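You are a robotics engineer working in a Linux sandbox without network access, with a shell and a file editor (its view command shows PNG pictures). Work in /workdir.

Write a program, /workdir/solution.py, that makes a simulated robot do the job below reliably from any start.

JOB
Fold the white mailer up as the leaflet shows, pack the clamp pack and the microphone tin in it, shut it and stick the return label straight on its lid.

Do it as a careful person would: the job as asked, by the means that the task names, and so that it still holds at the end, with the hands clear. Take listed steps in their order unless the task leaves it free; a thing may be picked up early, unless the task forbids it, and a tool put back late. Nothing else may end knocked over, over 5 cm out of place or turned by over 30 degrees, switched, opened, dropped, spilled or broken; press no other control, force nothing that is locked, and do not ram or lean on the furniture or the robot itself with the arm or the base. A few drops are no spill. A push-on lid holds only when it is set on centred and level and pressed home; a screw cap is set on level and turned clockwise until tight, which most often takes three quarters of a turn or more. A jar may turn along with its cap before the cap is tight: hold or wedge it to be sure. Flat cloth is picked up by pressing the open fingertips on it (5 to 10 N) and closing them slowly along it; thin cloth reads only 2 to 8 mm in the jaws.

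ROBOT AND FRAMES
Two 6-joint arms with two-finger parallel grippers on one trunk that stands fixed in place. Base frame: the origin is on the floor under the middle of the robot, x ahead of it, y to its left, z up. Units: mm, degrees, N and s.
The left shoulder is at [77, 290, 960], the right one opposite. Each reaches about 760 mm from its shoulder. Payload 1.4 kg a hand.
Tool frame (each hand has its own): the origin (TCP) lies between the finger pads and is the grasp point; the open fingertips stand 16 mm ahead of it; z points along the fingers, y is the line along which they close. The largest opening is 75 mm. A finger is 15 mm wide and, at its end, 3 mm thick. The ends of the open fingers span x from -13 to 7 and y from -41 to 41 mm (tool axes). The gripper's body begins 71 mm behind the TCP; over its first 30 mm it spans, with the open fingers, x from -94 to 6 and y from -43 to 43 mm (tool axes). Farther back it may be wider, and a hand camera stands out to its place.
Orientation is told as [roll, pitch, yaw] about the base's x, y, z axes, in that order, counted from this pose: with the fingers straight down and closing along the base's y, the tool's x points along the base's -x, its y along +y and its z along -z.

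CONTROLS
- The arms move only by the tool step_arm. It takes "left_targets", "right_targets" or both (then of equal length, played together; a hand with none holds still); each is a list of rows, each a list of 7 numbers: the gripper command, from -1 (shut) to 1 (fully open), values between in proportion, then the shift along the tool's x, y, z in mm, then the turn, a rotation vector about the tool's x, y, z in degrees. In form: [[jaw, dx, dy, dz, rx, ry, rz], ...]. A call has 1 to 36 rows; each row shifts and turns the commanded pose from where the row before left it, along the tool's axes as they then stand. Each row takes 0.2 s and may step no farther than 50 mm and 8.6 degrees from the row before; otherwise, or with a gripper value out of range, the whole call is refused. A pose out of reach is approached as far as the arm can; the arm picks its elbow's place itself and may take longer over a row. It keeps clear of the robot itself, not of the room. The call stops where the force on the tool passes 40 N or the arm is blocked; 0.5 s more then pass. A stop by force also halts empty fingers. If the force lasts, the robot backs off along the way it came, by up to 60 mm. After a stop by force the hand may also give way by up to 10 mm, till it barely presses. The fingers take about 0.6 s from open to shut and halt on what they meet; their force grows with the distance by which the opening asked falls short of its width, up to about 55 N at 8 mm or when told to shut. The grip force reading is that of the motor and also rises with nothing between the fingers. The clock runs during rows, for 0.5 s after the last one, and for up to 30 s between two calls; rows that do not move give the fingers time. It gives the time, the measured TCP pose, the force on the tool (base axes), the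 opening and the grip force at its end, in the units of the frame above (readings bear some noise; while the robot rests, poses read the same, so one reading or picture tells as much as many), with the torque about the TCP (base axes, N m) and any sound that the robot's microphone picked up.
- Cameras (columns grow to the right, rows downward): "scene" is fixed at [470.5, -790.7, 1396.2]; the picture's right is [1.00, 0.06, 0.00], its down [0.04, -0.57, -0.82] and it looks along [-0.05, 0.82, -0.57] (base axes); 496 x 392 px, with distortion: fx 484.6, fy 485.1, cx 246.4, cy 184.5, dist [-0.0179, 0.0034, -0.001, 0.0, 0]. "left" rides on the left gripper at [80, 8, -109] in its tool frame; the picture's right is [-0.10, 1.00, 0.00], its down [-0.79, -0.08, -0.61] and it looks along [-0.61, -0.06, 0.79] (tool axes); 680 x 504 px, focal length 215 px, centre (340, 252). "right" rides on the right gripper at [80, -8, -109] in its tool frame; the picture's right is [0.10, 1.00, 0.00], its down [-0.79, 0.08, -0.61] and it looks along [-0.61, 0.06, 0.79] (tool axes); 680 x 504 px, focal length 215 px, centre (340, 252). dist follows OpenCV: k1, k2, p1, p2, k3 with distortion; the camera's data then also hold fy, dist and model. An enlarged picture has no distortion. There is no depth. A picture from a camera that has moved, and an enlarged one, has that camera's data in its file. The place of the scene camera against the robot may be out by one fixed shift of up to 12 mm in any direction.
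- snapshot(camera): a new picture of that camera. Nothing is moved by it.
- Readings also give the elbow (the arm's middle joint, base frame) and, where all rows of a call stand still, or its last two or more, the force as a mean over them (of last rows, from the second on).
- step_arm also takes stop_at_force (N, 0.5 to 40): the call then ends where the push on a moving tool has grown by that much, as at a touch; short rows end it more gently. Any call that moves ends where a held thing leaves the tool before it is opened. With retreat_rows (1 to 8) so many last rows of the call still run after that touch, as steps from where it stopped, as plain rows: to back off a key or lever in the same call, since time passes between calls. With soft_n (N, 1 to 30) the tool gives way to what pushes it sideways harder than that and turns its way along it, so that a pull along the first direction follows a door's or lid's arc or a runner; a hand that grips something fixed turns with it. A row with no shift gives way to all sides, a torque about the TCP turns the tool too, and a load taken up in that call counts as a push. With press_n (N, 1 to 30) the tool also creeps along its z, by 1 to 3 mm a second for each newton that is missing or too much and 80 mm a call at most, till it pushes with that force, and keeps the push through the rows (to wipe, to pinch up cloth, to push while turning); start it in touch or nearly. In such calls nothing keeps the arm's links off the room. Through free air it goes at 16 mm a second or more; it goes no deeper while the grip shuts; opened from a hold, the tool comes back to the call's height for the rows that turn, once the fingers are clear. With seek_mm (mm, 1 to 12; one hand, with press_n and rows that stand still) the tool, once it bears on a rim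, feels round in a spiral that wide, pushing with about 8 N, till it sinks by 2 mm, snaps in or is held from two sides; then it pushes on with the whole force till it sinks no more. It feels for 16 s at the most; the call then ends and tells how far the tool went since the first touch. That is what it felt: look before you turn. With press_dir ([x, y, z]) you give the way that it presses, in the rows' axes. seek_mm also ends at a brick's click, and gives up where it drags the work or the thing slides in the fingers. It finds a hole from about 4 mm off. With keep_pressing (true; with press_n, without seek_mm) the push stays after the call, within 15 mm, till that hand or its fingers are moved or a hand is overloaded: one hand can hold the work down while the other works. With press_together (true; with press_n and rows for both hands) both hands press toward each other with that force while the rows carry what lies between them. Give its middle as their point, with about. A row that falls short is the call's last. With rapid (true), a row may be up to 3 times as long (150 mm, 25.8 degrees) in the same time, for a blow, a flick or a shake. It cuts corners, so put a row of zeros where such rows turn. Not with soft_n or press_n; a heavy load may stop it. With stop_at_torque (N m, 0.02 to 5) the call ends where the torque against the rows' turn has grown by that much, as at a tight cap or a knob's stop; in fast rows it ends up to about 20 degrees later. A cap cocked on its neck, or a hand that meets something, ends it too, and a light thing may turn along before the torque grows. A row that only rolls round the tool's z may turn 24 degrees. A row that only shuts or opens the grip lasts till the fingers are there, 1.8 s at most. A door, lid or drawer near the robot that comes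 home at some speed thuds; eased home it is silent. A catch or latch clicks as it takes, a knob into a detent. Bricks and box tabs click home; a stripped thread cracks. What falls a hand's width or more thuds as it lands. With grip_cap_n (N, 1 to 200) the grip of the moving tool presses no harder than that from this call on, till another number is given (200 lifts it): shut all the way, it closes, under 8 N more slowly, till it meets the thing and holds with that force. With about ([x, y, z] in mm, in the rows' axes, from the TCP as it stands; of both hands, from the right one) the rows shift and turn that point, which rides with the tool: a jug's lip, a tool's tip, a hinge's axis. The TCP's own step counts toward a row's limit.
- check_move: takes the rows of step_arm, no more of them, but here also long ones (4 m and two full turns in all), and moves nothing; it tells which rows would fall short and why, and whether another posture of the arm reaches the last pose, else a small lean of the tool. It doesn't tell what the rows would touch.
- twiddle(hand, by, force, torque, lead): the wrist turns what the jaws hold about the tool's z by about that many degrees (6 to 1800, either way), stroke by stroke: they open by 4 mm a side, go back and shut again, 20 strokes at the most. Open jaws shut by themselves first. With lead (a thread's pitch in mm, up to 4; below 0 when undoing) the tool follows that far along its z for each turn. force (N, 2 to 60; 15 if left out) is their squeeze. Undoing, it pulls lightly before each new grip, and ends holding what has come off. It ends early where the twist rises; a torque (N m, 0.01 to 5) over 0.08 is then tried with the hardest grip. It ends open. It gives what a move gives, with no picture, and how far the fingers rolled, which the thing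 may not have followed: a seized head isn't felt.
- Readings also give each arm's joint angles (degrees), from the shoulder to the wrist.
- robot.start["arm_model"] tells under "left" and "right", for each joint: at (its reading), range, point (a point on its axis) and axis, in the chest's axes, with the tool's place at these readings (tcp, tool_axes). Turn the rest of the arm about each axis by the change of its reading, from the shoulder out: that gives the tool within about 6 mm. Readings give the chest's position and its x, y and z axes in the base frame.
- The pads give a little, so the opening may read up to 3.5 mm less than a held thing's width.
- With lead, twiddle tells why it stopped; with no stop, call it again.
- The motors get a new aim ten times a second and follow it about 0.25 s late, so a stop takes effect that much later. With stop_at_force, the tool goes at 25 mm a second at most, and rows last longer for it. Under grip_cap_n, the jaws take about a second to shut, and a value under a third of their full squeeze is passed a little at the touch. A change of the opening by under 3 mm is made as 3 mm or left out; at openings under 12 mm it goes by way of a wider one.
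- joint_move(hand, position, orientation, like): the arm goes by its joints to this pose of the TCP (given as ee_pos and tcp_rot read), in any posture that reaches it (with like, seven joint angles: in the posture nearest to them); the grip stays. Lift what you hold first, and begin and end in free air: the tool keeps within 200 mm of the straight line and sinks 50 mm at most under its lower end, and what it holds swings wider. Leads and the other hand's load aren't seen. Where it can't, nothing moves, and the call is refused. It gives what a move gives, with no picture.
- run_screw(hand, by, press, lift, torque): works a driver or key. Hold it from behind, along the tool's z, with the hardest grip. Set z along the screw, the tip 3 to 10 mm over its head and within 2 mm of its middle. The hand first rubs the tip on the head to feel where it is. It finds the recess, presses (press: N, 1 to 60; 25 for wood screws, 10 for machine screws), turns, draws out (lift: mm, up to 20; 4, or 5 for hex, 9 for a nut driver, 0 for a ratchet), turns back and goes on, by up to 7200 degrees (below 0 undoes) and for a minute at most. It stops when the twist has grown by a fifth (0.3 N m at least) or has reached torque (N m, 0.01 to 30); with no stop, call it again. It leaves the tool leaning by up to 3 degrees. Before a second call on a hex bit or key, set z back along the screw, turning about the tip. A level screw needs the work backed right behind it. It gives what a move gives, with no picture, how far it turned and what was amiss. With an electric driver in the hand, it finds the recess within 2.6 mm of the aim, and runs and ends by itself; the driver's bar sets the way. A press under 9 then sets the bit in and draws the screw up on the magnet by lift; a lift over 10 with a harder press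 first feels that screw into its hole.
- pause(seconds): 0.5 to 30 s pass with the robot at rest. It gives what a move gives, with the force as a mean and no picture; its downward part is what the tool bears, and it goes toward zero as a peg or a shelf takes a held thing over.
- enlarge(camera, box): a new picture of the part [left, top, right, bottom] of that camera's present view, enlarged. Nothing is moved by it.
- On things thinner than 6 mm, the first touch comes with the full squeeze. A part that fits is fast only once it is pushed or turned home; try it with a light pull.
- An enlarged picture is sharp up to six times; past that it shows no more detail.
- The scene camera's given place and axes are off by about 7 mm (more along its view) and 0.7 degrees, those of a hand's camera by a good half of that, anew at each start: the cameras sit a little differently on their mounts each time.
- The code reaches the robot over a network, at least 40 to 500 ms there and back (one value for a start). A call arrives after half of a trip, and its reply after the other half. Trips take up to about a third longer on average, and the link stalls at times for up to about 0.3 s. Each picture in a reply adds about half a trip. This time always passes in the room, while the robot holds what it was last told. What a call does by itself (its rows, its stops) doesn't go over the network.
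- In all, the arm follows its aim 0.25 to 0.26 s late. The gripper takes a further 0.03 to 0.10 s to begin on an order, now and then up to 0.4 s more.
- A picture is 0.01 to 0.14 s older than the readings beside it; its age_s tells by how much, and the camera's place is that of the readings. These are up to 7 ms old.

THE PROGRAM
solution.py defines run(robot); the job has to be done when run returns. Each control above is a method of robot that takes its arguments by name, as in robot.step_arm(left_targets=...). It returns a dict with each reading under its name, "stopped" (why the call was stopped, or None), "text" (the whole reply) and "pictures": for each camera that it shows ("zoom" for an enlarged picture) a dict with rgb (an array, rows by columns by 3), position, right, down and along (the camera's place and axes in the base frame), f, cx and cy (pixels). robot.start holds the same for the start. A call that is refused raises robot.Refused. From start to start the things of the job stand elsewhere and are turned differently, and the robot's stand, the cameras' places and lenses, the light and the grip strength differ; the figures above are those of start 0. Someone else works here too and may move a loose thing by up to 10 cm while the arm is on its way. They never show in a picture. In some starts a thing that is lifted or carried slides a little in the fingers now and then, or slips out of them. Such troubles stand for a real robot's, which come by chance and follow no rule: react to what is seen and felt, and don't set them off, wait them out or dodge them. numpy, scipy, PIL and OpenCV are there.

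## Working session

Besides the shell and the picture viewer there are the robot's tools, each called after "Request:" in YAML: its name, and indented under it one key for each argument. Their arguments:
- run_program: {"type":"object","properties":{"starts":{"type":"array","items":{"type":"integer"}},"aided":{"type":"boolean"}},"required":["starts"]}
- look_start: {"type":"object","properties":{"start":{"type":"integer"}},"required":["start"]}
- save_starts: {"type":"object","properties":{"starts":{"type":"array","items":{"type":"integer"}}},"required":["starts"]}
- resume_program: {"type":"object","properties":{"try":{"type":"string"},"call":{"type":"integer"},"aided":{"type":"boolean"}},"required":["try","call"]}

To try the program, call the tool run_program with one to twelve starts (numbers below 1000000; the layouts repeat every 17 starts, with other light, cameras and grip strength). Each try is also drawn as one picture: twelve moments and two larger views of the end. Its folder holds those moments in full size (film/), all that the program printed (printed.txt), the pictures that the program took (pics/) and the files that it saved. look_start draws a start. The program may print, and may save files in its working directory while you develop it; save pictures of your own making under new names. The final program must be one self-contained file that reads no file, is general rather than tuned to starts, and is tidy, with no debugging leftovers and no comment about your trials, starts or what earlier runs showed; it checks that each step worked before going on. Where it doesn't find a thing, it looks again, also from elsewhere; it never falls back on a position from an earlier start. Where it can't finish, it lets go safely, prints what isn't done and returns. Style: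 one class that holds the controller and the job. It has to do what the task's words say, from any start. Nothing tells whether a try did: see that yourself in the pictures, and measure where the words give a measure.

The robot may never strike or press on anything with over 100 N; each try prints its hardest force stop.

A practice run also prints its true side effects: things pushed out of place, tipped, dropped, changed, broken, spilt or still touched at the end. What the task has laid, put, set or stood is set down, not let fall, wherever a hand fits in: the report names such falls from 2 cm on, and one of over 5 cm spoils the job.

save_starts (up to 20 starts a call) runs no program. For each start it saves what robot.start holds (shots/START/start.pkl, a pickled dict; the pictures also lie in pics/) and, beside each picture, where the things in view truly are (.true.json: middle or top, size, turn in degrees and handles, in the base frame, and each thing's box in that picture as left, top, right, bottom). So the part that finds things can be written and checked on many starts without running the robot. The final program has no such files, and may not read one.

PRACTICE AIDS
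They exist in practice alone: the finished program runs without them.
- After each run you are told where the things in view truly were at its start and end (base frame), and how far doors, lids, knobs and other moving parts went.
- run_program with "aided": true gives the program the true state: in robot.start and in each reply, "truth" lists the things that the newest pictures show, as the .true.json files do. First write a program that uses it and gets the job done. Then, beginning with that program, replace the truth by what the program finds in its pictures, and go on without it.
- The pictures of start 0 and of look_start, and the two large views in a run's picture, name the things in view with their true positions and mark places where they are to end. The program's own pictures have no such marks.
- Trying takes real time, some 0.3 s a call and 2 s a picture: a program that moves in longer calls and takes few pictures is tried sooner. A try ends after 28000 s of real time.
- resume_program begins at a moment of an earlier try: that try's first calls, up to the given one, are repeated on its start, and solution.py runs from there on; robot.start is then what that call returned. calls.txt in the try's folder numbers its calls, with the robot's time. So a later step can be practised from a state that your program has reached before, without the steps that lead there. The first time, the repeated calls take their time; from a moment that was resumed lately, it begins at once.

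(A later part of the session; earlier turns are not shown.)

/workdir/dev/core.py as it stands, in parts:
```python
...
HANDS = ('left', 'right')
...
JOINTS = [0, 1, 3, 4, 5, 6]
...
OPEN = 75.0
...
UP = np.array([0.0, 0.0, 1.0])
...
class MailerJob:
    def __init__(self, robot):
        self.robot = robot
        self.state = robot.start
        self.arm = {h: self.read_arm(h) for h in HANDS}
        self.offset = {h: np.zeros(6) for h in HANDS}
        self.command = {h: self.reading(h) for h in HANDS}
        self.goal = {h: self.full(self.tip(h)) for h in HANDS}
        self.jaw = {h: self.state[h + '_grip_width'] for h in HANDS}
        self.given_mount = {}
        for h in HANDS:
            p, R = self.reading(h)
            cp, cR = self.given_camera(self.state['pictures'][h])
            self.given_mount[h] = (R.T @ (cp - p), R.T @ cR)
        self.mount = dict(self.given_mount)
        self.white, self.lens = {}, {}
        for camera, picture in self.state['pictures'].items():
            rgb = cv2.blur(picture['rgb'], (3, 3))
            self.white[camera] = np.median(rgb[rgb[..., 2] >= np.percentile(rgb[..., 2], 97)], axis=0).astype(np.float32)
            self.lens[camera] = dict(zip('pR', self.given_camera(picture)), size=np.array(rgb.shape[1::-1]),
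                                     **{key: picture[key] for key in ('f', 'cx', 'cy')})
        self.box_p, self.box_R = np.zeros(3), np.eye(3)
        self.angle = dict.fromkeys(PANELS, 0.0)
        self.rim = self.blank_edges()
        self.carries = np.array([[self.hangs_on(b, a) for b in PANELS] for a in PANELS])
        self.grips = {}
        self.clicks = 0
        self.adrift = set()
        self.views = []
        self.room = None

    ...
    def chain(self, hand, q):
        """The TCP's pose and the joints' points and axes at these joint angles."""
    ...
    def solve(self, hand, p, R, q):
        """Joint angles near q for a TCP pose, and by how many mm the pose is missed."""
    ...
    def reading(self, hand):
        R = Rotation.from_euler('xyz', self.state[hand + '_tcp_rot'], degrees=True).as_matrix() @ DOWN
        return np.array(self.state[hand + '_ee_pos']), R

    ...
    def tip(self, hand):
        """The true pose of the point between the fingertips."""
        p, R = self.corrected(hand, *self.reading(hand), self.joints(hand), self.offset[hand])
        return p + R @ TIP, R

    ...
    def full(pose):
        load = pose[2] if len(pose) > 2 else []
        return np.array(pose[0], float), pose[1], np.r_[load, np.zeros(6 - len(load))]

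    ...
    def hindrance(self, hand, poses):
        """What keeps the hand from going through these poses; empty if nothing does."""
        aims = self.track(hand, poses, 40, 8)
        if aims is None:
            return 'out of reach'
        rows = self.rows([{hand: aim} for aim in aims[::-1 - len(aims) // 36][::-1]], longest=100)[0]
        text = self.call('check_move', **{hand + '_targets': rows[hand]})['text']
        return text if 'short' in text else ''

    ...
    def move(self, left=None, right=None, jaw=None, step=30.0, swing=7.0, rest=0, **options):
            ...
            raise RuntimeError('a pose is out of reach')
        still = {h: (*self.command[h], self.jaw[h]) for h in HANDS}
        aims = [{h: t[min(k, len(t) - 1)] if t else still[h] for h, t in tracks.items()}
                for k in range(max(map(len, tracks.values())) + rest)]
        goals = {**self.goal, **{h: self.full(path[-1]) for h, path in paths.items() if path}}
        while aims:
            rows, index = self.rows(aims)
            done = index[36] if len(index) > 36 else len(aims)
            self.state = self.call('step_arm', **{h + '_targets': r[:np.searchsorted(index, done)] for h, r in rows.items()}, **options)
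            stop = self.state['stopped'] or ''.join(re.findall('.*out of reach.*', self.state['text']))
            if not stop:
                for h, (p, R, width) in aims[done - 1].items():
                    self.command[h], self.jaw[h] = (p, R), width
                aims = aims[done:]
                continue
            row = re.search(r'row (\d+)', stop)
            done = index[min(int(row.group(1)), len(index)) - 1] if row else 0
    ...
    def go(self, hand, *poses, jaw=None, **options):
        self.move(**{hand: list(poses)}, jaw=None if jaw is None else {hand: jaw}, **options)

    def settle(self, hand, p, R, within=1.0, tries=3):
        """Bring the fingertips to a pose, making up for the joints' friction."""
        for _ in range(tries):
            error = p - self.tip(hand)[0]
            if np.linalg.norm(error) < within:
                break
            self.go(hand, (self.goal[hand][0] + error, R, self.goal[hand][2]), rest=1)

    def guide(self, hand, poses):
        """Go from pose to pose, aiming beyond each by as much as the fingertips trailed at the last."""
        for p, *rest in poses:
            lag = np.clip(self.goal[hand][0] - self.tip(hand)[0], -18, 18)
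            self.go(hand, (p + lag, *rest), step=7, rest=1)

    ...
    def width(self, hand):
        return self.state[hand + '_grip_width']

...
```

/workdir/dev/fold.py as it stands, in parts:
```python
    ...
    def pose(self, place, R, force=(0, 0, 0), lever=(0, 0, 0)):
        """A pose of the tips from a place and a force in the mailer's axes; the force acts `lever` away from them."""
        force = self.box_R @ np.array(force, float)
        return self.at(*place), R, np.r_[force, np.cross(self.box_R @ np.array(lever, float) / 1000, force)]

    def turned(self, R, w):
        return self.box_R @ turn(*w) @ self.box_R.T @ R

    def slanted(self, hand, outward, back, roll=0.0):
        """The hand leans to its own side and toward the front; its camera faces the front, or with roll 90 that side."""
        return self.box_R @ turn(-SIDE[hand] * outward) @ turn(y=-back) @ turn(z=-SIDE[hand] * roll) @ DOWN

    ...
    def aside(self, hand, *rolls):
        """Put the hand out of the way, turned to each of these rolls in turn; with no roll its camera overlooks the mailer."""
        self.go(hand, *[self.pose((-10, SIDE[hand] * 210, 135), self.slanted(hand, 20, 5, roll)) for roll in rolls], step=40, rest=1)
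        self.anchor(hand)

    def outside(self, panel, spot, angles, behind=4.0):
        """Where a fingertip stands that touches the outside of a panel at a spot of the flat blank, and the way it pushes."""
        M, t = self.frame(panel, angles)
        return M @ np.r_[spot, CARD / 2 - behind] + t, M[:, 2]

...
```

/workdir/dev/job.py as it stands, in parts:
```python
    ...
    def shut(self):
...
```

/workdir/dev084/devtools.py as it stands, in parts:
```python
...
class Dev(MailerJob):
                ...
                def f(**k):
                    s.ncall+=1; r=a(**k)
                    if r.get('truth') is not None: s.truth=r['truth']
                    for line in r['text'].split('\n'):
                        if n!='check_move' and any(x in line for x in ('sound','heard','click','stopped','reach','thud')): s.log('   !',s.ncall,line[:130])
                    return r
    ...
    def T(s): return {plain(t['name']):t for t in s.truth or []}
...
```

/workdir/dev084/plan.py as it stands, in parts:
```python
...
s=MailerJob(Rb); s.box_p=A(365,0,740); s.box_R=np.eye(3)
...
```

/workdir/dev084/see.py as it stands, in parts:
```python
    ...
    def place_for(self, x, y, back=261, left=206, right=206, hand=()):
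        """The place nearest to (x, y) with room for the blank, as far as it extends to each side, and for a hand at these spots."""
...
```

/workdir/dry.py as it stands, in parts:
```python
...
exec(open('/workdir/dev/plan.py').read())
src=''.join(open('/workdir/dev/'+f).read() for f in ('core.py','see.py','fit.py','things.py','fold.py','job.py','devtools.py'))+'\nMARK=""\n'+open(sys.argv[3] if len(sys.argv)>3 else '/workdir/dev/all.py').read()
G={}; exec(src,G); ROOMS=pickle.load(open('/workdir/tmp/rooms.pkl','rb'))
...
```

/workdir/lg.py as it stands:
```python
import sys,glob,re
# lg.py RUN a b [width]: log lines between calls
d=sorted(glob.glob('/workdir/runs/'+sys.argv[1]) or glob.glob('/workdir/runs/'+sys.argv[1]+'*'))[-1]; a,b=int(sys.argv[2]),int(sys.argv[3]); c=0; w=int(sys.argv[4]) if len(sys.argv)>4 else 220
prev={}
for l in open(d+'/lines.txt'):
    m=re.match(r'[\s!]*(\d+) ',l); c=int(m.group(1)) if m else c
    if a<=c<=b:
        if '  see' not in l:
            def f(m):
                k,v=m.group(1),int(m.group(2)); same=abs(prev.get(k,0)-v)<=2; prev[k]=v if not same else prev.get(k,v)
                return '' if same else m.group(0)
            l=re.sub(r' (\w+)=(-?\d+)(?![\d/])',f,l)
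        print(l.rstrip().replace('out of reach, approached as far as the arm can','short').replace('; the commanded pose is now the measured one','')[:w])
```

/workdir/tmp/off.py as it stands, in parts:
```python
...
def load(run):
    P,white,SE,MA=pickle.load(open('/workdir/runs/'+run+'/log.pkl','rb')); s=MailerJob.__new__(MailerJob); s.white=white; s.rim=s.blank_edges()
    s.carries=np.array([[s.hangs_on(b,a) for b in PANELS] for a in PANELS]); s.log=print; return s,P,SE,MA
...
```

```bash
cd /workdir && python3 lg.py 087 0 999 170 | head -40; echo; python3 lg.py 088 0 999 170 | grep -v "  see" | head -30; echo;  python3 lg.py 089 0 999 170 | grep -v "  see" | head -30
```

```text
513   see q0.24 moved 1 err -1,-2,-0
515 landed R(61,-6,183) d(0,-1,2) r(0,-0,0) F(4,2,1) w62 F=90 B=90 flap=50 LFe=89 Lo=90 Lt=83 Li=96 Ri=98 Lw=92 Rw=92 |box -1,-2,1 y-0 t0
516 push R(51,-7,173) d(-5,0,4) r(0,-0,-0) F(5,2,2) w59 lid=7 flap=53 |box -1,-2,1 y-0 t0
517 push R(43,-7,170) d(-6,1,1) r(0,1,0) F(4,1,4) w54 lid=10 flap=59 |box -1,-2,1 y-0 t0
518 push R(40,-7,169) d(-10,3,-10) r(-1,2,1) F(3,1,7) w48 |box -1,-2,1 y-0 t0
519 push R(23,-8,146) d(3,4,-7) r(0,-0,1) F(-3,-4,7) w41 lid=18 flap=105 Rt=81 |box -1,-2,1 y-0 t0
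   poor fit 0.20
527   see q0.20 moved 1 err 0,-2,0 flap=106/103
527 > flap @388,48,-1 Ro=90 |box 0,-2,1 y0 t0
533   see q0.34 moved 2 err 2,-1,-0 lid=5 flap=93
537   see q0.33 moved 3 err -1,1,-1
539 landed R(31,-3,156) d(2,-5,-11) r(-1,0,-0) F(-1,1,3) w48 lid=7 flap=93 RBe=90 |box -1,1,1 y-1 t0
544 down R(-10,-9,107) d(-16,-3,-8) r(-1,3,0) F(4,1,3) w39 lid=28 flap=134 |box -12,-3,1 y-3 t0
545   see q0.41 moved 15 err 1,4,-1 lid=29/28 flap=134/134
545 lid a=33 R(4,-1,107) d(-16,-3,-8) r(-1,3,0) F(4,1,3) w39 |box 1,4,1 y-1 t0
549   see q0.38 moved 11 err 2,2,-1 lid=35/36 flap=134/136
549 lid a=44 R(1,-2,100) d(-21,-7,-12) r(-2,4,1) F(4,1,4) w37 lid=36 RFe=90 |box 2,2,1 y-1 t0
553   see q0.41 moved 8 err 2,3,-1 lid=50/49 flap=125/124
553 lid a=50 R(-10,-1,88) d(-12,-6,-5) r(-1,2,1) F(2,1,1) w49 lid=49 flap=124 |box 2,3,1 y-1 t0
557   see q0.42 moved 5 err 2,3,-1 lid=51/50 flap=119/118
557 lid R(-11,-1,80) d(-4,0,-5) r(0,1,1) F(-1,-1,4) w55 flap=118 |box 2,3,1 y-1 t0
557 trouble in shut: the flap does not go into the mailer L(13,223,139) d(-1,1,-4) r(-0,0,1) F(-0,-1,-0) w31 R(-11,-1,80) d(-4,0,-5) r(0,1,1) F(-1,-1,4) w55 |box 2,3,1 y-
569   see q0.37 moved 3 err 2,1,-0 lid=30/30 flap=82/82
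569 > lid @350,38,-5 lid=30 flap=82 LBe=90 |box 2,1,1 y-0 t0

515 landed R(62,-5,183) d(-0,-1,3) r(0,-0,0) F(4,2,1) w72 F=90 B=90 lid=3 flap=51 LFe=89 Lo=90 Lt=83 Li=96 Ri=98 Lw=92 Rw=92 |box -1,-2,1 y-0 t0
516 push R(38,-7,156) d(-1,1,-5) r(-0,-0,0) F(3,1,7) w53 lid=10 flap=93 Rt=81 |box -1,-2,1 y-0 t0
523 > flap @389,49,0 flap=87 LBe=90 |box -1,-3,1 y-0 t0
540 landed R(60,-4,185) d(-0,-1,-4) r(-0,0,0) F(-3,-1,1) w65 lid=1 flap=51 RBe=90 |box 2,0,1 y-1 t0
545 down R(-24,-7,113) d(3,2,7) r(1,-2,0) F(4,2,0) w59 lid=44 flap=69 Ro=90 |box -5,-3,1 y-4 t0
546 lid a=35 R(-16,-8,113) d(3,2,7) r(1,-2,0) F(3,2,0) w59 |box 3,-4,1 y-1 t0
550 lid a=27 R(-30,-3,102) d(12,5,11) r(2,-3,0) F(-0,1,1) w45 lid=56 flap=72 |box 1,3,1 y-1 t0
554 lid a=22 R(-37,-4,101) d(8,1,9) r(1,-3,0) F(2,2,1) w38 lid=60 flap=65 |box 0,2,1 y-1 t0
558 lid a=18 R(-38,-4,102) d(8,1,7) r(1,-2,0) F(2,2,2) w33 flap=60 |box -0,2,1 y-1 t0
562 lid R(-36,-5,108) d(8,3,5) r(1,-2,-0) F(0,1,2) w30 lid=57 |box -1,1,1 y0 t0
566 lid a=14 R(-35,-5,110) d(7,2,11) r(1,-3,0) F(3,2,2) w27 flap=55 |box -1,1,1 y-0 t0
566 trouble in shut: the flap does not go into the mailer L(-52,215,138) d(-0,1,-3) r(-0,0,1) F(-1,-0,-1) w31 R(-35,-5,110) d(7,2,11) r(1,-3,0) F(3,2,2) w27 |box -1,1,1 y
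578 > lid @425,39,-1 lid=42 |box -3,-3,1 y1 t0

521 block L(63,24,23) d(-2,-0,-8) r(0,0,0) F(-3,1,10) w60 F=90 B=89 LBe=89 RBe=89 Lo=90 Lt=83 Li=96 Ri=98 Lw=92 Rw=92 |box 2,-1,1 y-0 t0
528 landed R(64,6,189) d(2,-2,-5) r(-1,0,0) F(2,0,2) w68 flap=47 LFe=89 |box -3,-0,1 y-1 t0
529 down R(-23,3,113) d(3,1,8) r(1,-2,0) F(5,3,2) w64 lid=49 flap=66 Rt=81 |box -10,-2,1 y-4 t0
531 lid a=24 R(-13,4,113) d(3,1,8) r(1,-1,0) F(5,3,2) w64 |box -0,-1,1 y-1 t0
535 lid a=28 R(-33,1,95) d(-3,10,14) r(3,-0,1) F(2,1,1) w52 lid=61 RFe=90 |box -0,0,1 y-1 t0
   poor fit 0.11
541 lid a=41 R(-39,2,99) d(2,13,11) r(3,-1,1) F(-4,-3,1) w53 lid=58 |box -7,1,1 y-0 t0
545 lid a=17 R(-24,9,98) d(9,9,11) r(2,-3,1) F(-1,1,3) w53 lid=62 |box -3,1,1 y0 t0
549 lid a=10 R(-23,8,95) d(6,3,16) r(2,-2,0) F(-0,3,0) w53 lid=65 |box 0,1,1 y-0 t0
553 lid a=21 R(-35,3,103) d(-3,4,5) r(1,1,1) F(-3,-1,-0) w54 lid=61 flap=57 |box -9,-1,1 y0 t0
557 lid a=13 R(-31,4,86) d(34,14,26) r(4,-7,-0) F(-9,-3,1) w40 lid=69 flap=79 |box -2,1,1 y0 t0
561 lid a=17 R(-26,6,95) d(19,13,18) r(3,-4,1) F(-8,-4,2) w49 lid=63 flap=75 |box -2,2,1 y-0 t0
565 lid R(-27,5,95) d(17,9,16) r(3,-3,1) F(-6,-2,1) w50 |box -3,1,1 y0 t0
569 lid R(-26,5,97) d(14,8,13) r(2,-3,0) F(-7,-2,2) w50 flap=70 |box -3,1,1 y-0 t0
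573 lid a=10 R(-22,6,97) d(7,4,9) r(2,-1,0) F(-4,1,2) w52 lid=66 flap=59 |box -1,1,1 y-1 t0
577 lid R(-25,3,96) d(-3,4,9) r(1,1,1) F(-3,-0,0) w54 flap=52 |box 1,1,1 y0 t0
579 trouble in shut: the flap does not go into the mailer L(59,29,23) d(-3,-0,-8) r(-0,-1,-0) F(-1,1,11) w60 R(-32,3,103) d(-3,5,7) r(2,1,1) F(-3,-2,-0) w56 lid=59 |box 1
591 > lid @397,37,9 lid=43 flap=47 Ro=90 |box -0,-3,1 y0 t0
```

```bash
cd /workdir && for k in 136 137 139 141 142 144; do echo == $k; grep -n -E "^ *[0-9]+ (down|corner|lid|trouble)" runs/084_start$k/lines.txt | awk -F: '$1>150' | cut -d: -f2- | sed -E 's/ (F|B|LFe|RFe|LBe|RBe|Lo|Ro|Lt|Rt|Li|Ri|Lw|Rw)=-?[0-9]+//g; s/ r\([^)]*\)//; s/ F\([^)]*\)//' | awk '/corner/{c++} c<2' | tail -n +3 | head -11 | cut -c1-110; done
```

```text
== 136
542 corner R(29,-29,134) d(-8,5,13) w36 lid=4 flap=34 |box 4,2,2 y-0 t0
546 lid R(25,-29,133) d(-4,6,14) w36 lid=3 flap=34 |box -2,2,2 y0 t0
548 lid R(27,-29,129) d(-5,3,9) w33 lid=3 flap=32 |box -1,2,1 y-0 t0
550 lid R(26,-29,122) d(-8,3,6) w33 lid=3 flap=33 |box -2,0,1 y-0 t0
552 lid R(25,-29,121) d(-16,1,-3) w33 lid=4 flap=35 |box -1,1,1 y-0 t0
554 lid R(23,-28,118) d(-23,-1,-10) w34 lid=5 flap=39 |box -1,0,1 y-0 t0
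554 trouble in shut: the flap does not go into the mailer L(-0,202,136) d(-0,1,-1) w30 R(23,-28,118) d(-23,-1,
571 trouble in shut: the mailer does not look as it should L(-52,57,76) d(-5,2,-2) w39 R(6,-209,136) d(-1,-1,-
== 137
519 lid R(22,-16,142) d(-0,0,5) w37 lid=8 flap=110 |box 1,5,1 y-1 t0
521 lid R(14,-15,140) d(-5,-0,2) w37 lid=12 flap=109 |box 0,5,1 y-0 t0
523 lid R(7,-17,137) d(-9,-0,-1) w37 lid=17 flap=107 |box 1,3,1 y-1 t0
525 lid R(-8,-17,129) d(-4,-0,-1) w37 lid=29 flap=100 |box 1,3,1 y-1 t0
527 lid R(-25,-18,110) d(7,2,5) w37 lid=47 flap=93 |box 1,4,1 y-1 t0
529 lid R(-30,-20,101) d(12,3,11) w36 lid=54 flap=93 |box -0,4,1 y-1 t0
531 lid R(-34,-20,95) d(12,4,15) w36 lid=59 flap=92 |box -1,3,1 y-0 t0
533 lid R(-37,-21,92) d(12,6,16) w36 lid=62 flap=89 |box -0,2,1 y-1 t0
535 lid R(-38,-21,91) d(12,7,16) w36 lid=63 flap=87 |box -1,2,1 y-0 t0
537 lid R(-40,-21,90) d(14,6,16) w39 lid=63 flap=85 |box -1,2,1 y-1 t0
539 lid R(-39,-21,90) d(16,6,14) w39 lid=63 flap=85 |box 0,2,1 y-0 t0
== 139
526 lid R(23,-19,145) d(-2,-0,2) w37 lid=7 flap=109 |box 0,1,1 y-1 t0
528 lid R(17,-19,142) d(-8,-1,-3) w35 lid=10 flap=110 |box 0,1,1 y-1 t0
530 lid R(10,-19,138) d(-13,-1,-7) w35 lid=15 flap=110 |box 0,1,1 y-1 t0
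532 lid R(-8,-20,125) d(-4,-1,-2) w34 lid=33 flap=102 |box 1,1,1 y-0 t0
534 lid R(-25,-22,105) d(7,2,6) w35 lid=51 flap=97 |box 1,-0,1 y-1 t0
536 lid R(-29,-22,96) d(8,4,12) w35 lid=58 flap=97 |box 2,1,1 y-1 t0
538 lid R(-34,-23,92) d(9,6,15) w39 lid=61 flap=90 |box 2,1,1 y0 t0
540 lid R(-36,-22,90) d(9,6,14) w36 lid=63 flap=90 |box 2,1,1 y0 t0
542 lid R(-38,-22,89) d(11,7,14) w39 lid=63 flap=87 |box 2,0,1 y-0 t0
544 lid R(-38,-23,89) d(12,7,12) w39 lid=63 flap=86 |box 1,1,1 y1 t0
546 lid R(-41,-23,87) d(13,7,13) w39 lid=65 flap=84 |box 1,0,1 y0 t0
== 141
573 corner R(27,-22,161) d(-7,-2,-14) w37 lid=5 flap=87 |box -1,1,1 y-0 t0
577 lid R(24,-22,161) d(-6,-2,-14) w37 lid=5 flap=87 |box -2,1,1 y-1 t0
579 lid R(16,-23,159) d(-9,-2,-22) w34 lid=10 flap=84 |box -2,0,1 y-1 t0
581 lid R(8,-22,157) d(-12,-3,-31) w34 lid=14 flap=82 |box -2,0,1 y-1 t0
584 lid R(-30,-11,134) d(2,-1,-20) w36 lid=56 flap=49 |box 10,15,1 y10 t0
584 trouble in shut: the flap does not go into the mailer L(-28,220,137) d(1,1,-2) w30 R(-30,-11,134) d(2,-1,-
601 trouble in shut: the mailer does not look as it should L(-52,56,78) d(0,1,-5) w40 R(-84,-212,137) d(-0,1,-
== 142
543 lid R(27,-23,135) d(-3,5,12) w36 lid=2 flap=34 |box -0,3,1 y-1 t0
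546 lid R(32,-21,135) d(-3,4,13) w32 lid=1 flap=31 |box 1,4,1 y-1 t0
548 lid R(34,-20,144) d(1,6,11) w32 flap=31 |box -1,4,1 y-1 t0
548 trouble in shut: the flap does not go into the mailer L(-9,217,136) d(-0,-0,-1) w30 R(34,-20,144) d(1,6,11
577 down R(43,-23,161) d(2,-1,-6) w49 lid=8 flap=74 |box -0,-1,1 y-2 t0
== 144
539 lid R(16,-18,147) d(1,-0,-0) w36 lid=10 flap=101 |box -3,2,1 y-0 t0
541 lid R(4,-20,136) d(3,-0,-0) w36 lid=18 flap=107 |box -2,1,1 y-0 t0
543 lid R(-3,-20,127) d(1,-1,-1) w36 lid=24 flap=113 |box -3,0,1 y-0 t0
545 lid R(-11,-18,121) d(-2,-1,-1) w36 lid=31 flap=112 |box -3,2,1 y-0 t0
547 lid R(-23,-20,107) d(3,0,2) w36 lid=46 flap=106 |box -2,0,1 y-0 t0
549 lid R(-25,-22,104) d(7,1,3) w36 lid=49 flap=106 |box -2,-0,1 y-0 t0
551 lid R(-28,-21,100) d(8,1,5) w36 lid=52 flap=106 |box -3,1,1 y-0 t0
553 lid R(-30,-22,94) d(8,2,8) w36 lid=57 flap=105 |box -1,-0,1 y0 t0
555 lid R(-32,-22,92) d(9,2,9) w36 lid=59 flap=103 |box -1,-0,1 y-1 t0
557 lid R(-34,-21,91) d(8,2,7) w36 lid=60 flap=100 |box -1,0,1 y-0 t0
559 lid R(-35,-22,91) d(9,2,5) w36 lid=60 flap=99 |box -2,0,1 y-1 t0
```

```bash
cd /workdir && cat dev/plan.py | head -90
```

```text
# offline design toolkit: exec(open('dev/plan.py').read())
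import pickle,numpy as np,cv2
exec(''.join(open('/workdir/dev/'+f).read() for f in ('core.py','fit.py')))
np.set_printoptions(precision=1,suppress=True,linewidth=200)
A=lambda *a: np.array(a,float)
def sd(a): return np.sin(np.radians(a))
def cd(a): return np.cos(np.radians(a))
def mirror(poly): return poly+[(u,-v) for u,v in poly[::-1]]
PAN={'base':(None,(0,0),(0,0),mirror([(51.4,83.3),(-51.4,83.3)])),
 'F':('base',(-51.4,0),(-1,0),mirror([(-51.4,80.8),(-109,80.8)])),
 'B':('base',(51.4,0),(1,0),mirror([(108.6,80.8),(51.4,80.8)])),
 'lid':('B',(108.6,0),(1,0),mirror([(208.5,73.1),(108.6,73.1)])),
 'flap':('lid',(208.5,0),(1,0),mirror([(260.3,46),(254,61.2),(239,67.6),(208.5,67.6)]))}
for n,g in (('L',1),('R',-1)):
    f=lambda poly:[(u,g*v) for u,v in poly][::g]
    PAN[n+'Fe']=('F',(0,80*g),(0,g),f([(-55,80),(-55,124),(-59.2,127.7),(-91.3,127.6),(-105.6,102.7),(-107,80)]))
    PAN[n+'Be']=('B',(0,80*g),(0,g),f([(107,80),(105.6,102.7),(91.3,127.6),(59.2,127.7),(55,124),(55,80)]))
    PAN[n+'o']=('base',(0,83.3*g),(0,g),f([(53.3,83.3),(53.3,140.3),(-53.3,140.3),(-53.3,83.3)]))
    PAN[n+'t']=(n+'o',(0,140.3*g),(0,g),f([(49.1,140.3),(49.1,147.1),(-49.1,147.1),(-49.1,140.3)]))
    PAN[n+'i']=(n+'t',(0,147.1*g),(0,g),f([(49,147.1),(45.9,202.5),(-45.9,202.5),(-49,147.1)]))
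    PAN[n+'w']=('lid',(0,71.7*g),(0,g),f([(203,71.7),(185.5,120.4),(154.2,120.4),(130.8,104.6),(116,87.3),(110,71.7)]))
def frames(ang):
    out={}
    for n,(par,piv,o,poly) in PAN.items():
        if par is None: out[n]=(np.eye(3),np.zeros(3)); continue
        M=turn(*(ang.get(n,0)*np.cross(A(*o,0),A(0,0,1)))); c=A(*piv,1.5); R,t=out[par]
        out[n]=(R@M,t+R@(c-M@c))
    return out
def on(ang,n,u,v,z=1.5):
    R,t=frames(ang)[n]; return R@A(u,v,z)+t
PTS={}
for n,(par,piv,o,poly) in PAN.items():
    P=np.array(poly,np.float32); e=[a+(b-a)*k for a,b in zip(P,np.roll(P,-1,0)) for k in np.arange(0,1,4/max(4,np.linalg.norm(b-a)))]
    g=[(u,v) for u in np.arange(P[:,0].min(),P[:,0].max(),6) for v in np.arange(P[:,1].min(),P[:,1].max(),6) if cv2.pointPolygonTest(P,(float(u),float(v)),False)>0]
    X=np.array(e+g); PTS[n]=np.c_[X,np.full(len(X),1.5)]
def seg(X,a,b):
    a=np.array(a,float); d=np.array(b,float)-a; t=np.clip((X-a)@d/(d@d+1e-9),0,1); return np.linalg.norm(X-a-t[:,None]*d,axis=1)
def boxd(q): q=np.array(q); return np.linalg.norm(np.maximum(q,0),axis=0)+np.minimum(q.max(0),0)
def finger_sdf(X,jaw):
    x,y,d=X[:,0],np.abs(X[:,1])-jaw/2,16-X[:,2]
    return boxd([np.maximum(-d,d-72),np.maximum(x-7,(-4-d*0.98-x)*0.714),np.maximum(-y,(y-2.5-0.24*d)*0.97)])
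def caps(s,h,p,R,q):
    W=lambda *x:p+R@(A(*x)-TIP); g=SIDE[h]
    c=[(W(-44,0,-90),W(-44,0,-160),30),(W(-16,0,-122),W(70,8*g,-122),12),(W(80,8*g-10,-114),W(80,8*g+10,-114),20)]
    if q is not None:
        _,_,P,ax=s.chain(h,q); m=W(-44,0,-166)
        c+=[(m,P[3],34),(m,m+(P[4]-m)*1.9,32),(P[3]-ax[3]*20,P[3]+ax[3]*20,36),(P[3],P[2],40),(P[2],P[1],45)]
    return c
def hand_sdf(s,h,p,R,jaw,q,Xw,skip=0):
    X=(Xw-p)@R+TIP; f=finger_sdf(X,jaw)
    b=boxd([np.abs(X[:,0]+44)-50,np.abs(X[:,1])-max(45,jaw/2+24),np.abs(X[:,2]+69)-16])
    for a,e,r in caps(s,h,p,R,q): b=np.minimum(b,seg(Xw,a,e)-r)
    return f,b,X
def hand_pts(s,h,p,R,jaw,q):
    P=[(x,g*(jaw/2+t*(2.5+0.24*d)),16-d) for d in (0,12,25,40,55,70) for x in np.linspace(7,-4-d*0.98,2+d//20) for g in (1,-1) for t in (0,1)]
    w=max(45,jaw/2+24); P+=[(x,y,z) for x in (-94,-69,-44,-19,6) for y in (-w,-w/2,0,w/2,w) for z in (-53,-85)]
    dep=16-np.array(P)[:,2]; P=(np.array(P)-TIP)@R.T+p; r=np.zeros(len(P))
    for a,e,rr in caps(s,h,p,R,q):
        n=2+int(np.linalg.norm(e-a)/30); P=np.r_[P,np.linspace(a,e,n)]; r=np.r_[r,[rr]*n]; dep=np.r_[dep,[99]*n]
    return P,r,dep
class Rb: start=pickle.load(open('/workdir/shots/0/start.pkl','rb'))
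s=MailerJob(Rb); s.box_p=A(365,0,740); s.box_R=np.eye(3)
def ik(h,p,R,q=None):
    if q is None:
        best=None
        for roll in (0,-70,70):
            q0=s.arm[h]['at'].copy(); q0[1]=60;q0[2]=70;q0[3]=30; q0[5]=roll; r=s.solve(h,p-R@TIP,R,q0)
            if best is None or r[1]<best[1]-0.01: best=r
            if best[1]<0.1: break
        return best
    return s.solve(h,p-R@TIP,R,q)
def card(ang,pose=None):
    Fr=frames(ang); X={n:PTS[n]@R.T+t for n,(R,t) in Fr.items()}
    if pose: X={n:x@pose[0].T+pose[1] for n,x in X.items()}
    return {n:x@s.box_R.T+s.box_p for n,x in X.items()}
def check(h,pl,R,jaw,ang,touch=(),other=None,q=None,near=14,pose=None,X=None):
    """pl in box frame; returns dict of clearances"""
    p=s.at(*pl); q,miss=ik(h,p,R,q); o={'miss':miss,'joint':s.margin(h,q) if miss<1 else -miss,'q':q}
    X=X or card(ang,pose); names=np.concatenate([[n]*len(x) for n,x in X.items()]); Xw=np.concatenate(list(X.values()))
    f,b,L=hand_sdf(s,h,p,R,jaw,q,Xw)
    t=np.isin(names,list(touch)); f=np.where(t,99,f)
    d=np.minimum(f,b)-1.5; k=d.argmin(); o['card']=d[k]; o['who']=names[k]+('f' if f[k]<b[k] else 'b')
    P,r,dep=hand_pts(s,h,p,R,jaw,q); m=dep>near
    o['table']=(P[m,2]-r[m]-743).min()
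    o['board']=(boxd([P[:,0]-165,np.abs(P[:,2]-875)-15,np.abs(P[:,1])-420])-r)[:-16].min()
    if other:
        h2,pl2,R2,j2,q2=other; f,b,_=hand_sdf(s,h2,s.at(*pl2),R2,j2,q2,P); o['arm']=(np.minimum(f,b)-r).min()
    return o
def fmt(o): return ' '.join(f'{k}={v:.0f}' if k!='who' else f'({v})' for k,v in o.items() if k not in('q','miss'))
def ori(az,lean,roll):
```

```bash
cd /workdir && cat > tmp/jf.py <<'E'
exec(open('/workdir/dev/plan.py').read())
import glob
for run in ('084_start137','084_start139','084_start141','084_start144'):
    H,arm=pickle.load(open(f'/workdir/runs/{run}/hist.pkl','rb')); s.arm=arm
    for h in HANDS:
        D=[];M=[];last=None
        for r in H:
            q=np.array(r['state'][h+'_joint angles'])[JOINTS]; p,R=r['cmd'][h]; qc,miss=s.solve(h,p,R,q)
            g=r['goal'][h]
            if last is not None and miss<.1 and np.abs(g[2]).max()<1e-6 and r['state'][h+'_grip_width']>25 and g[0][2]>840:
                mv=qc-last; D.append(np.where(np.abs(mv)>5,(qc-q),np.nan)); M.append(np.sign(mv))
            last=qc
        D=np.array(D);M=np.array(M)
        pos=np.nanmedian(np.where(M>0,D,np.nan),0); neg=np.nanmedian(np.where(M<0,D,np.nan),0)
        print(run[-3:],h[0],'half band',np.round((pos-neg)/2,2).tolist(),'bias',np.round((pos+neg)/2,2).tolist(),'sd',np.round(np.nanstd(np.where(M>0,D,np.nan),0),1).tolist())
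E
python3 tmp/jf.py; grep -n "lid=" runs/084_start144/lines.txt | grep -E "^[0-9]+: *[0-9]+ (>|bent)" | cut -c1-60,150-260 | tail -5
```

```text
137 l half band [0.22, 0.44, 0.26, 0.39, 0.36, 0.36] bias [-0.13, 0.03, 0.69, -0.75, 0.07, 0.24] sd [0.1, 0.3, 0.3, 0.5, 0.2, 0.2]
137 r half band [0.1, 0.6, 0.14, 0.34, 0.31, 0.28] bias [-0.17, 0.17, -0.09, 0.08, -0.34, -0.23] sd [0.2, 0.4, 0.2, 0.4, 0.3, 0.2]
139 l half band [0.2, 0.46, 0.21, 0.04, 0.43, 0.27] bias [0.12, -0.13, -0.15, 0.15, 0.0, 0.24] sd [0.1, 0.4, 0.3, 0.4, 0.3, 0.1]
139 r half band [0.15, 0.55, 0.3, 0.38, 0.23, 0.35] bias [0.03, -0.06, 0.02, 0.03, 0.02, 0.03] sd [0.2, 0.5, 0.5, 0.5, 0.3, 0.3]
141 l half band [0.17, 0.49, 0.19, 0.14, 0.36, 0.3] bias [-0.14, 0.04, -0.12, 0.18, -0.07, -0.17] sd [0.3, 0.4, 0.5, 0.4, 0.2, 0.4]
141 r half band [0.15, 0.54, 0.16, 0.2, 0.21, 0.26] bias [0.07, -0.18, 0.28, -0.17, -0.09, 0.09] sd [0.1, 0.5, 0.4, 0.5, 0.2, 0.2]
144 l half band [0.15, 0.57, 0.16, 0.17, 0.11, 0.18] bias [0.05, -0.03, 0.12, -0.14, 0.3, 0.19] sd [0.1, 0.5, 2.0, 2.1, 0.3, 0.2]
144 r half band [0.12, 0.58, 0.16, 0.23, 0.26, 0.14] bias [-0.18, -0.09, 0.4, -0.27, -0.12, -0.08] sd [0.1, 0.5, 0.9, 0.5, 0.3, 0.2]
157:500 > right wing @392,39,0 F=90 B=89 lid=1 LFe=89 RFe=90
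161:512 > right wing @392,39,0 F=90 B=90 lid=-1 LFe=90 RFe=9
163:519 bent R(57,-47,161) d(0,1,-2) r(-1,-1,-0) F(-2,-2,3)  t0
165:527 > flap @393,41,0 F=90 B=89 lid=-1 LFe=90 RFe=90 LBe=
196:575 > lid @413,38,-0 F=90 B=91 lid=38 flap=63 LFe=90 RFe
```

```bash
mkdir -p /workdir/bench && cd /workdir && cat > bench/sim.py <<'E'
# My own rough MuJoCo model of the folded mailer and the soft arms, for designing the shut step offline.
import pickle,numpy as np,mujoco,os,sys
def load(dirname='dev',extra=''):
    G={}; exec(''.join(open(f'/workdir/{dirname}/'+f).read() for f in ('core.py','see.py','fit.py','things.py','fold.py','job.py'))+extra,G); return G
from scipy.spatial.transform import Rotation
START=pickle.load(open('/workdir/shots/0/start.pkl','rb')); S=lambda a:' '.join(f'{x:.6f}' for x in np.ravel(a))
def make(G):
  turn,turn_of,HANDS,TIP,DOWN,PANELS=[G[k] for k in ('turn','turn_of','HANDS','TIP','DOWN','PANELS')]
  class Sim(G['MailerJob']):
    verbose=False
    def __init__(s,seed,lid=0,flap=45,place=(388,42),**over):
        class Rb: start=START; Refused=KeyError
        super().__init__(Rb); s.state={k:v for k,v in START.items() if k!='pictures'}; r=s.rng=np.random.default_rng(seed)
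        s.P=P=dict(mu=r.uniform(.4,1),table=r.uniform(.25,.4),card=r.uniform(.3,.6),mass=r.uniform(.08,.14),M=r.uniform(.14,.24),ratio=r.uniform(.85,1.15),fric=r.uniform(.8,2),E=r.uniform(.9,1.1),k=r.uniform(.9,1.1)); P.update(over)
        s.box_p=np.r_[place+r.uniform(-8,8,2),740.]; s.box_R=turn(z=r.uniform(-3,3)); s.bias=np.r_[r.normal(0,1.5,2),0]
        s.angle.update({k:90 for k in PANELS if k!='base'}); s.angle.update(lid=lid,flap=flap); s.ncall=0; s.lines=[]; s.frames_=[]
        meshes='';arms='';act=''
        for n,(g,ds) in enumerate([(g,ds) for g in (1,-1) for ds in ((0,26),(26,71))]):
            meshes+=f'<mesh name="f{n}" vertex="{S(np.array([(x,g*t*np.interp(d,[0,26,71],[3,7,23]),16-d) for d in ds for x in (7,-4-d*.98) for t in (0,1)])/1000)}"/>'
        for n,k,pts in (('flap','flap',None),):
            meshes+=f'<mesh name="flap" vertex="{S(np.array([(u-208.5,v,z) for u,v in PANELS[k][3] for z in (-1.5,1.5)])/1000)}"/>'
        for g in (1,-1): meshes+=f'<mesh name="w{g}" vertex="{S(np.array([(u-108.6,g*(71.4+t),v-71.7) for u,v in PANELS["left wing"][3] for t in (-1.5,1.5)])/1000)}"/>'
        for h in HANDS:
            a=s.arm[h]; o=''; err=r.normal(0,1.2,3)
            for i in range(6):
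                o+=f'<body gravcomp="1"><inertial pos="{S(a["point"][i]/1000)}" mass=".05" diaginertia="1e-4 1e-4 1e-4"/><joint name="{h}{i}" pos="{S(a["point"][i]/1000)}" axis="{S(a["axis"][i])}" armature="{[.1,.1,.1,.01,.01,.01][i]}" damping="{[6,6,6,.7,.7,.7][i]}" frictionloss="{P["fric"]*[.25,.77,.35,.055,.055,.055][i]}" solreffriction=".004 1" solimpfriction=".999 .9999 .001"/>'
                act+=f'<position joint="{h}{i}" kp="{G["STIFFNESS"][i]*P["k"]}"/>'
            cl=f'contype="1" conaffinity="6" priority="2" friction="{P["mu"]} .003 .0001" condim="4" rgba=".2 .2 .2 1"'
            o+=f'<body name="{h}" gravcomp="1" pos="{S((a["tcp"]+err)/1000)}" quat="{S(Rotation.from_matrix(a["tool"]).as_quat()[[3,0,1,2]])}"><geom type="box" pos="-.044 0 -.07" size=".05 .045 .014" mass=".05" {cl}/>'
            for k,g in enumerate((1,-1)):
                o+=f'<body gravcomp="1"><joint name="{h}j{k}" type="slide" axis="0 {g} 0" armature="1" damping="150"/>'+''.join(f'<geom type="mesh" mesh="f{2*k+j}" mass=".01" {cl}/>' for j in (0,1))+'</body>'
                act+=f'<position joint="{h}j{k}" kp="9000" forcerange="-30 30"/>'
            arms+=o+'</body>'*7
        c=f'friction="{P["card"]} .001 .0001" contype="2" conaffinity="11"'; c2=c.replace('contype="2" conaffinity="11"','contype="4" conaffinity="3"')
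        bx=lambda p,h,m=0,cc=c:f'<geom type="box" pos="{S(np.array(p)/1000)}" size="{S(np.array(h)/1000)}" mass="{m}" {cc}/>'
        body=bx((0,0,1.5),(53,85,1.5),P['mass']-.014)+bx((-51.4,0,31),(1.5,80.8,28.1))+bx((51.4,0,29),(1.5,80.8,26))+''.join(bx((0,g*80,31),(50,5,29)) for g in (1,-1))
        lidb=f'<body pos=".0514 0 .0587" euler="0 -90 0"><joint name="lid" axis="0 -1 0" damping=".002" armature="1e-5"/>'+bx((50,0,0),(50,73.1,1.5),.008,c2)+''.join(f'<geom type="mesh" mesh="w{g}" mass=".0015" {c2.replace("conaffinity=\"3\"","conaffinity=\"1\"").replace("contype=\"4\"","contype=\"0\"")}/>' for g in (1,-1))+f'<body><inertial pos="0 0 0" mass="1e-5" diaginertia="1e-8 1e-8 1e-8"/><body pos=".1 0 0"><joint name="flap" axis="0 -1 0" damping=".002" armature="1e-5"/><geom type="mesh" mesh="flap" mass=".003" {c2}/></body></body></body>'
        xml=f'''<mujoco><option timestep=".002" integrator="implicitfast" cone="elliptic" impratio="10" noslip_iterations="2"/><default><geom solref=".005 1" solimp=".95 .99 .001"/></default><asset>{meshes}</asset><worldbody><geom type="plane" size="2 2 .1" pos="0 0 .74" priority="1" friction="{P["table"]} .001 .0001" contype="8" conaffinity="3"/>
        <body name="box" pos="{S(s.box_p/1000)}" euler="0 0 {turn_of(s.box_R)[2]}"><freejoint/>{body}{lidb}</body>{arms}</worldbody><actuator>{act}</actuator></mujoco>'''
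        m=s.m=mujoco.MjModel.from_xml_string(xml); d=s.d=mujoco.MjData(m); s.place0=s.box_p.copy()
        s.rest={'lid':lid,'flap':flap}; s.peak=dict(s.rest); s.qc={}; s.cmd={}; s.jc={}
        for n in s.rest: d.joint(n).qpos=np.radians(s.rest[n])
        for k,h in enumerate(HANDS):
            p,R=s.pose((-10,G['SIDE'][h]*210,135),s.slanted(h,20,5,0))[:2]; q0=s.arm[h]['at'].copy(); q0[1:4]=60,70,30; q0[5]=0
            q=s.qc[h]=s.solve(h,p-R@TIP,R,q0)[0]; s.cmd[h]=s.command[h]=(p-R@TIP,R); s.goal[h]=s.full((p,R)); s.jaw[h]=s.jc[h]=30
            for i in range(6): d.joint(f'{h}{i}').qpos=d.ctrl[8*k+i]=np.radians(q-s.arm[h]['at'])[i]
            for i in range(2): d.joint(f'{h}j{i}').qpos=d.ctrl[8*k+6+i]=.015
        s.run_(d.ctrl.copy(),.2); s.read(); s.box_p=s.box_p+s.bias; s.tilt=0
    def run_(s,ctrl,T):
        m,d=s.m,s.d; c0=d.ctrl.copy(); n=int(T/.01)
        for i in range(n):
            d.ctrl[:]=c0+(ctrl-c0)*(i+1)/n
            for name,My,Es in (('lid',s.P['M']*.91*s.P['ratio'],([0,7,30,43,53],[13.7,14,21,23,37])),('flap',s.P['M']*.85,([0,7,17,30,44,62,82,103],[13.7,14,26,35,47,48,52,67]))):
                j=m.joint(name); a=np.degrees(d.qpos[j.qposadr[0]]); E=s.P['E']*np.interp(abs(s.rest[name]),*Es); s.peak[name]=max(s.peak[name],a)
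                if abs(a-s.rest[name])>E: s.rest[name]+=.3*np.sign(a-s.rest[name])*(abs(a-s.rest[name])-E)
                m.jnt_stiffness[j.id]=My/np.radians(E); m.qpos_spring[j.qposadr[0]]=np.radians(s.rest[name])
            mujoco.mj_step(m,d,5)
        s.tilt=max(getattr(s,'tilt',0),np.degrees(np.arccos(min(1,d.body('box').xmat[8]))))
    def read(s):
        s.state=dict(s.state,stopped=None,text='')
        for h in HANDS:
            q=s.arm[h]['at']+np.degrees([s.d.joint(f'{h}{i}').qpos[0] for i in range(6)]); p,R=s.chain(h,q)[:2]
            s.state.update({h+'_joint angles':np.insert(q,2,0),h+'_ee_pos':p,h+'_tcp_rot':Rotation.from_matrix(R@DOWN).as_euler('xyz',degrees=True),h+'_grip_width':1000*sum(s.d.joint(f'{h}j{i}').qpos[0] for i in (0,1))})
        return s.state
    def call(s,control,**k):
        s.ncall+=1
        if control!='step_arm': return dict(s.state,text='')
        n=max(len(k.get(h+'_targets',[])) for h in HANDS)
        for i in range(n):
            c=s.d.ctrl.copy()
            for j,h in enumerate(HANDS):
                if h+'_targets' in k:
                    row=k[h+'_targets'][i]; p,R=s.cmd[h]; s.cmd[h]=(p+R@row[1:4],R@turn(*row[4:])); s.qc[h]=s.solve(h,*s.cmd[h],s.qc[h])[0]
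                    c[8*j:8*j+6]=np.radians(s.qc[h]-s.arm[h]['at']); c[8*j+6:8*j+8]=(row[0]+1)*37.5/2000
            s.run_(c,.2)
        s.run_(s.d.ctrl.copy(),.3); return s.read()
    def true(s):
        b=s.d.body('box'); R=b.xmat.reshape(3,3)
        return b.xpos*1000,np.degrees(np.arctan2(R[1,0],R[0,0])),*[np.degrees(s.d.joint(n).qpos[0]) for n in ('lid','flap')]
    def view(s,*a): return None
    def see(s,pictures,*doubtful,play=180):
        p,yaw,lid,flap=s.true(); s.box_p=np.r_[p[:2]+s.rng.normal(0,1,2),740]+s.bias; s.box_R=turn(z=yaw+s.rng.normal(0,.5))
        for n,a,e in (('lid',lid,1),('flap',flap,2)):
            if n in doubtful: s.angle[n]=a+s.rng.normal(0,e)
    def log(s,*a): s.lines.append(' '.join(map(str,a)))
    def say(s,tag,*hands):
        p,yaw,lid,flap=s.true(); f=lambda a:','.join(f'{x:.0f}' for x in a); o=tag; R=turn(z=yaw)
        for h in hands:
            t=s.tip(h)[0]; o+=f' {h[0].upper()}({f(R.T@(t-p))}) d({f(R.T@(s.goal[h][0]-t))}) w{s.width(h):.0f}'
        s.log(o,f'lid={lid:.0f} flap={flap:.0f} box {f((p-s.place0)[:2])} y{yaw:.0f} t{s.tilt:.0f}')
  return Sim
E
cat > bench/t1.py <<'E'
from sim import *
import time
Sim=make(load('dev084'))
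for seed in range(3):
    t=time.time(); s=Sim(seed); print({k:round(v,2) for k,v in s.P.items()})
    try: s.shut()
    except RuntimeError as e: s.log('ERR',e)
    print('\n'.join(s.lines[:14]),time.time()-t)
E
cd bench && python3 t1.py
```

```text
{'mu': 0.78, 'table': 0.29, 'card': 0.31, 'mass': 0.08, 'M': 0.22, 'ratio': 1.12, 'fric': 1.53, 'E': 1.05, 'k': 1.01}Traceback (most recent call last):
  File "/workdir/bench/t1.py", line 6, in <module>
    try: s.shut()
         ~~~~~~^^
  File "<string>", line 1629, in shut
  File "<string>", line 1615, in over_flap
  File "<string>", line 545, in place_for
  File "<string>", line 536, in room_at
AttributeError: 'NoneType' object has no attribute 'shape'
```

```bash
cd /workdir/bench && python3 - <<'E'
s=open('sim.py').read()
s=s.replace("    def view(s,*a): return None\n","    def view(s,*a): return None\n    def place_for(s,*a,**k): return s.box_p\n")
open('sim.py','w').write(s)
E
python3 t1.py
```

```text
{'mu': 0.78, 'table': 0.29, 'card': 0.31, 'mass': 0.08, 'M': 0.22, 'ratio': 1.12, 'fric': 1.53, 'E': 1.05, 'k': 1.01}
gripped L(-51,41,42) d(-4,1,-6) w3 lid=0 flap=45 box 0,-1 y-3 t1
down R(39,-25,161) d(0,2,-6) w51 lid=4 flap=83 box 0,-0 y-3 t1
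corner R(30,-25,160) d(-14,2,-14) w36 lid=5 flap=86 box 0,-0 y-4 t1
lid R(18,-25,156) d(-2,-2,-9) w36 lid=12 flap=83 box 1,4 y-5 t1
lid R(-2,-25,140) d(8,-2,-4) w36 lid=26 flap=86 box 1,4 y-5 t1
lid R(-32,-25,116) d(8,0,7) w37 lid=49 flap=68 box 23,-0 y-6 t1
ERR the flap does not go into the mailer 1.8311245441436768
{'mu': 0.71, 'table': 0.39, 'card': 0.34, 'mass': 0.14, 'M': 0.17, 'ratio': 0.98, 'fric': 1.79, 'E': 0.98, 'k': 1.01}
gripped L(-53,38,43) d(-4,2,-7) w3 lid=0 flap=45 box 4,1 y1 t1
down R(40,-28,161) d(-2,2,-6) w51 lid=5 flap=86 box 4,1 y1 t1
corner R(32,-28,161) d(-17,2,-14) w36 lid=5 flap=89 box 4,1 y-0 t1
lid R(18,-27,155) d(-2,-0,-8) w36 lid=14 flap=86 box 3,4 y-0 t1
lid R(-12,-28,131) d(16,1,4) w36 lid=34 flap=86 box 5,3 y-1 t1
lid R(-39,-28,107) d(14,5,16) w37 lid=57 flap=65 box 26,-0 y2 t1
ERR the flap does not go into the mailer 1.200697898864746
{'mu': 0.56, 'table': 0.29, 'card': 0.54, 'mass': 0.09, 'M': 0.2, 'ratio': 1.07, 'fric': 1.03, 'E': 0.91, 'k': 0.95}
gripped L(-52,39,40) d(-3,1,-4) w3 lid=0 flap=45 box 3,0 y-2 t0
down R(43,-28,165) d(-4,2,-10) w51 lid=4 flap=80 box 3,1 y-2 t0
corner R(35,-28,164) d(-18,2,-17) w36 lid=5 flap=86 box 3,1 y-2 t0
lid R(17,-27,158) d(-1,-3,-11) w36 lid=15 flap=78 box 5,5 y-4 t0
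ERR the flap does not go into the mailer 1.6536781787872314
```

```bash
cd /workdir/bench && sed -i 's/M=r.uniform(.14,.24)/M=r.uniform(.10,.23)/' sim.py && cat > ev.py <<'E'
# ev.py strategy.py n [verbose seeds] [k=v ...]
from sim import *
from multiprocessing import Pool
args=[a for a in sys.argv[1:] if '=' not in a]; OPT={k:eval(v) for k,v in (a.split('=',1) for a in sys.argv[1:] if '=' in a)}
G=load(); G['OPT']=OPT; G['Sim']=make(G); exec(open(args[0]).read(),G)
def one(seed):
    r=np.random.default_rng(seed+999); lo,hi=OPT.get('rest',(60,70))
    s=G['T'](seed,lid=r.uniform(*OPT.get('lid',(-10,0))),flap=r.uniform(lo,hi),**OPT.get('over',{})); s.P['f0']=s.rest['flap']
    try: s.job(); err=''
    except RuntimeError as e: err=str(e)
    p,yaw,lid,flap=s.true(); ok=lid>64 and flap>150-lid*.8 and lid+flap>160 and not err
    return seed,ok,s.peak['flap'],lid,flap,(p-s.place0)[0],yaw,s.tilt,s.ncall,err,s.P,s.lines
if __name__=='__main__':
    show=eval(args[2]) if len(args)>2 else []
    with Pool(2) as P: R=P.map(one,range(int(args[1])) if int(args[1]) else show)
    for r in R:
        if r[0] in show: print('--',r[0],{k:round(v,2) for k,v in r[10].items()}); print('\n'.join(r[11]))
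    bad=[r for r in R if not r[1] or r[2]>128]
    for r in bad[:OPT.get('nb',6)]: print('bad %d ok%d peak %.0f lid %.0f flap %.0f dx %.0f yaw %.0f tilt %.0f n%d %s'%r[:10][:10],'mu %.2f M %.2f'%(r[10]['mu'],r[10]['M']))
    A=np.array([r[1:9] for r in R],float); g=A[A[:,0]>0]
    print('in %d/%d, good %d;'%(len(g),len(R),len(R)-len(bad)),*( ['peak',np.percentile(g[:,1],[0,50,90,100]).round(),'dx',np.percentile(g[:,4],[0,50,100]).round(),'tilt',g[:,6].max().round(),'calls',g[:,7].mean().round()] if len(g) else []))
E
cat > w1.py <<'E'
class T(Sim):
    def wedge(s,hand,lid,flap,reach=38,pitch=None,spare=0):
        pitch=OPT.get('pitch',0) if pitch is None else pitch
        angles={'back':90,'lid':lid,'flap':flap}
        p=s.outside('flap',(208.5+reach,0),angles,1.5)[0]; on_lid,normal=s.outside('lid',(160,0),angles,1.5)
        across=turn(y=-pitch)@[1,0,0]; jaw=min(OPEN,(on_lid-p)@normal/(across@normal)+spare)
        return *s.pose(p+across*jaw/2+2*UP,s.turned(s.slanted(hand,OPT.get('side',20),0,90),(0,-pitch,0))),jaw
    def job(s):
        h='right'; s.aside(h,80); s.see([],'lid','flap'); a,f=s.angle['lid'],s.angle['flap']; rb=OPT.get('rb',36)
        p,R,_,jaw=s.wedge(h,a,f,rb,spare=14)
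        s.go(h,(p+[0,-100,40],R),(p+25*UP,R),jaw=jaw); s.settle(h,p+15*UP,R,within=2); s.say('over',h)
        for A,F,sp in [(a,f,14),(a+2,f+14,8),(max(a+6,3),92,3),(8,102,0),(16,106,0),(24,108,0),(31,110,0),(38,112,0),(44,114,0),(49,116,0),(52,116,0),(55,116,0),(58,116,0),(61,116,0),(64,114,0),(67,112,0),(70,110,0)]:
            s.guide(h,[s.wedge(h,A,F,rb-max(0,A-57)*.6,spare=sp)]); s.say('%d %d'%(A,F),h)
            s.see([],'lid','flap')
            if s.angle['lid']>66 and s.angle['flap']>96: return
E
time python3 ev.py w1.py 30 '[0,1]'
```

```text
-- 0 {'mu': 0.78, 'table': 0.29, 'card': 0.31, 'mass': 0.08, 'M': 0.21, 'ratio': 1.12, 'fric': 1.53, 'E': 1.05, 'k': 1.01, 'f0': 61.72}

-- 1 {'mu': 0.71, 'table': 0.39, 'card': 0.34, 'mass': 0.14, 'M': 0.14, 'ratio': 0.98, 'fric': 1.79, 'E': 0.98, 'k': 1.01, 'f0': 66.04}

bad 0 ok0 peak 62 lid -2 flap 62 dx -0 yaw -3 tilt 0 n1 a pose is out of reach mu 0.78 M 0.21
bad 1 ok0 peak 66 lid -5 flap 66 dx 0 yaw 0 tilt 0 n1 a pose is out of reach mu 0.71 M 0.14
bad 2 ok0 peak 60 lid -4 flap 60 dx 0 yaw -2 tilt 0 n1 a pose is out of reach mu 0.56 M 0.18
bad 3 ok0 peak 64 lid -6 flap 64 dx 0 yaw 0 tilt 0 n1 a pose is out of reach mu 0.45 M 0.11
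bad 4 ok0 peak 63 lid -8 flap 63 dx -0 yaw -0 tilt 0 n1 a pose is out of reach mu 0.97 M 0.18
bad 5 ok0 peak 62 lid -10 flap 62 dx 0 yaw -2 tilt 0 n1 a pose is out of reach mu 0.88 M 0.11
in 0/30, good 0;
real	0m2.272s
user	0m4.107s
sys	0m0.076s
```

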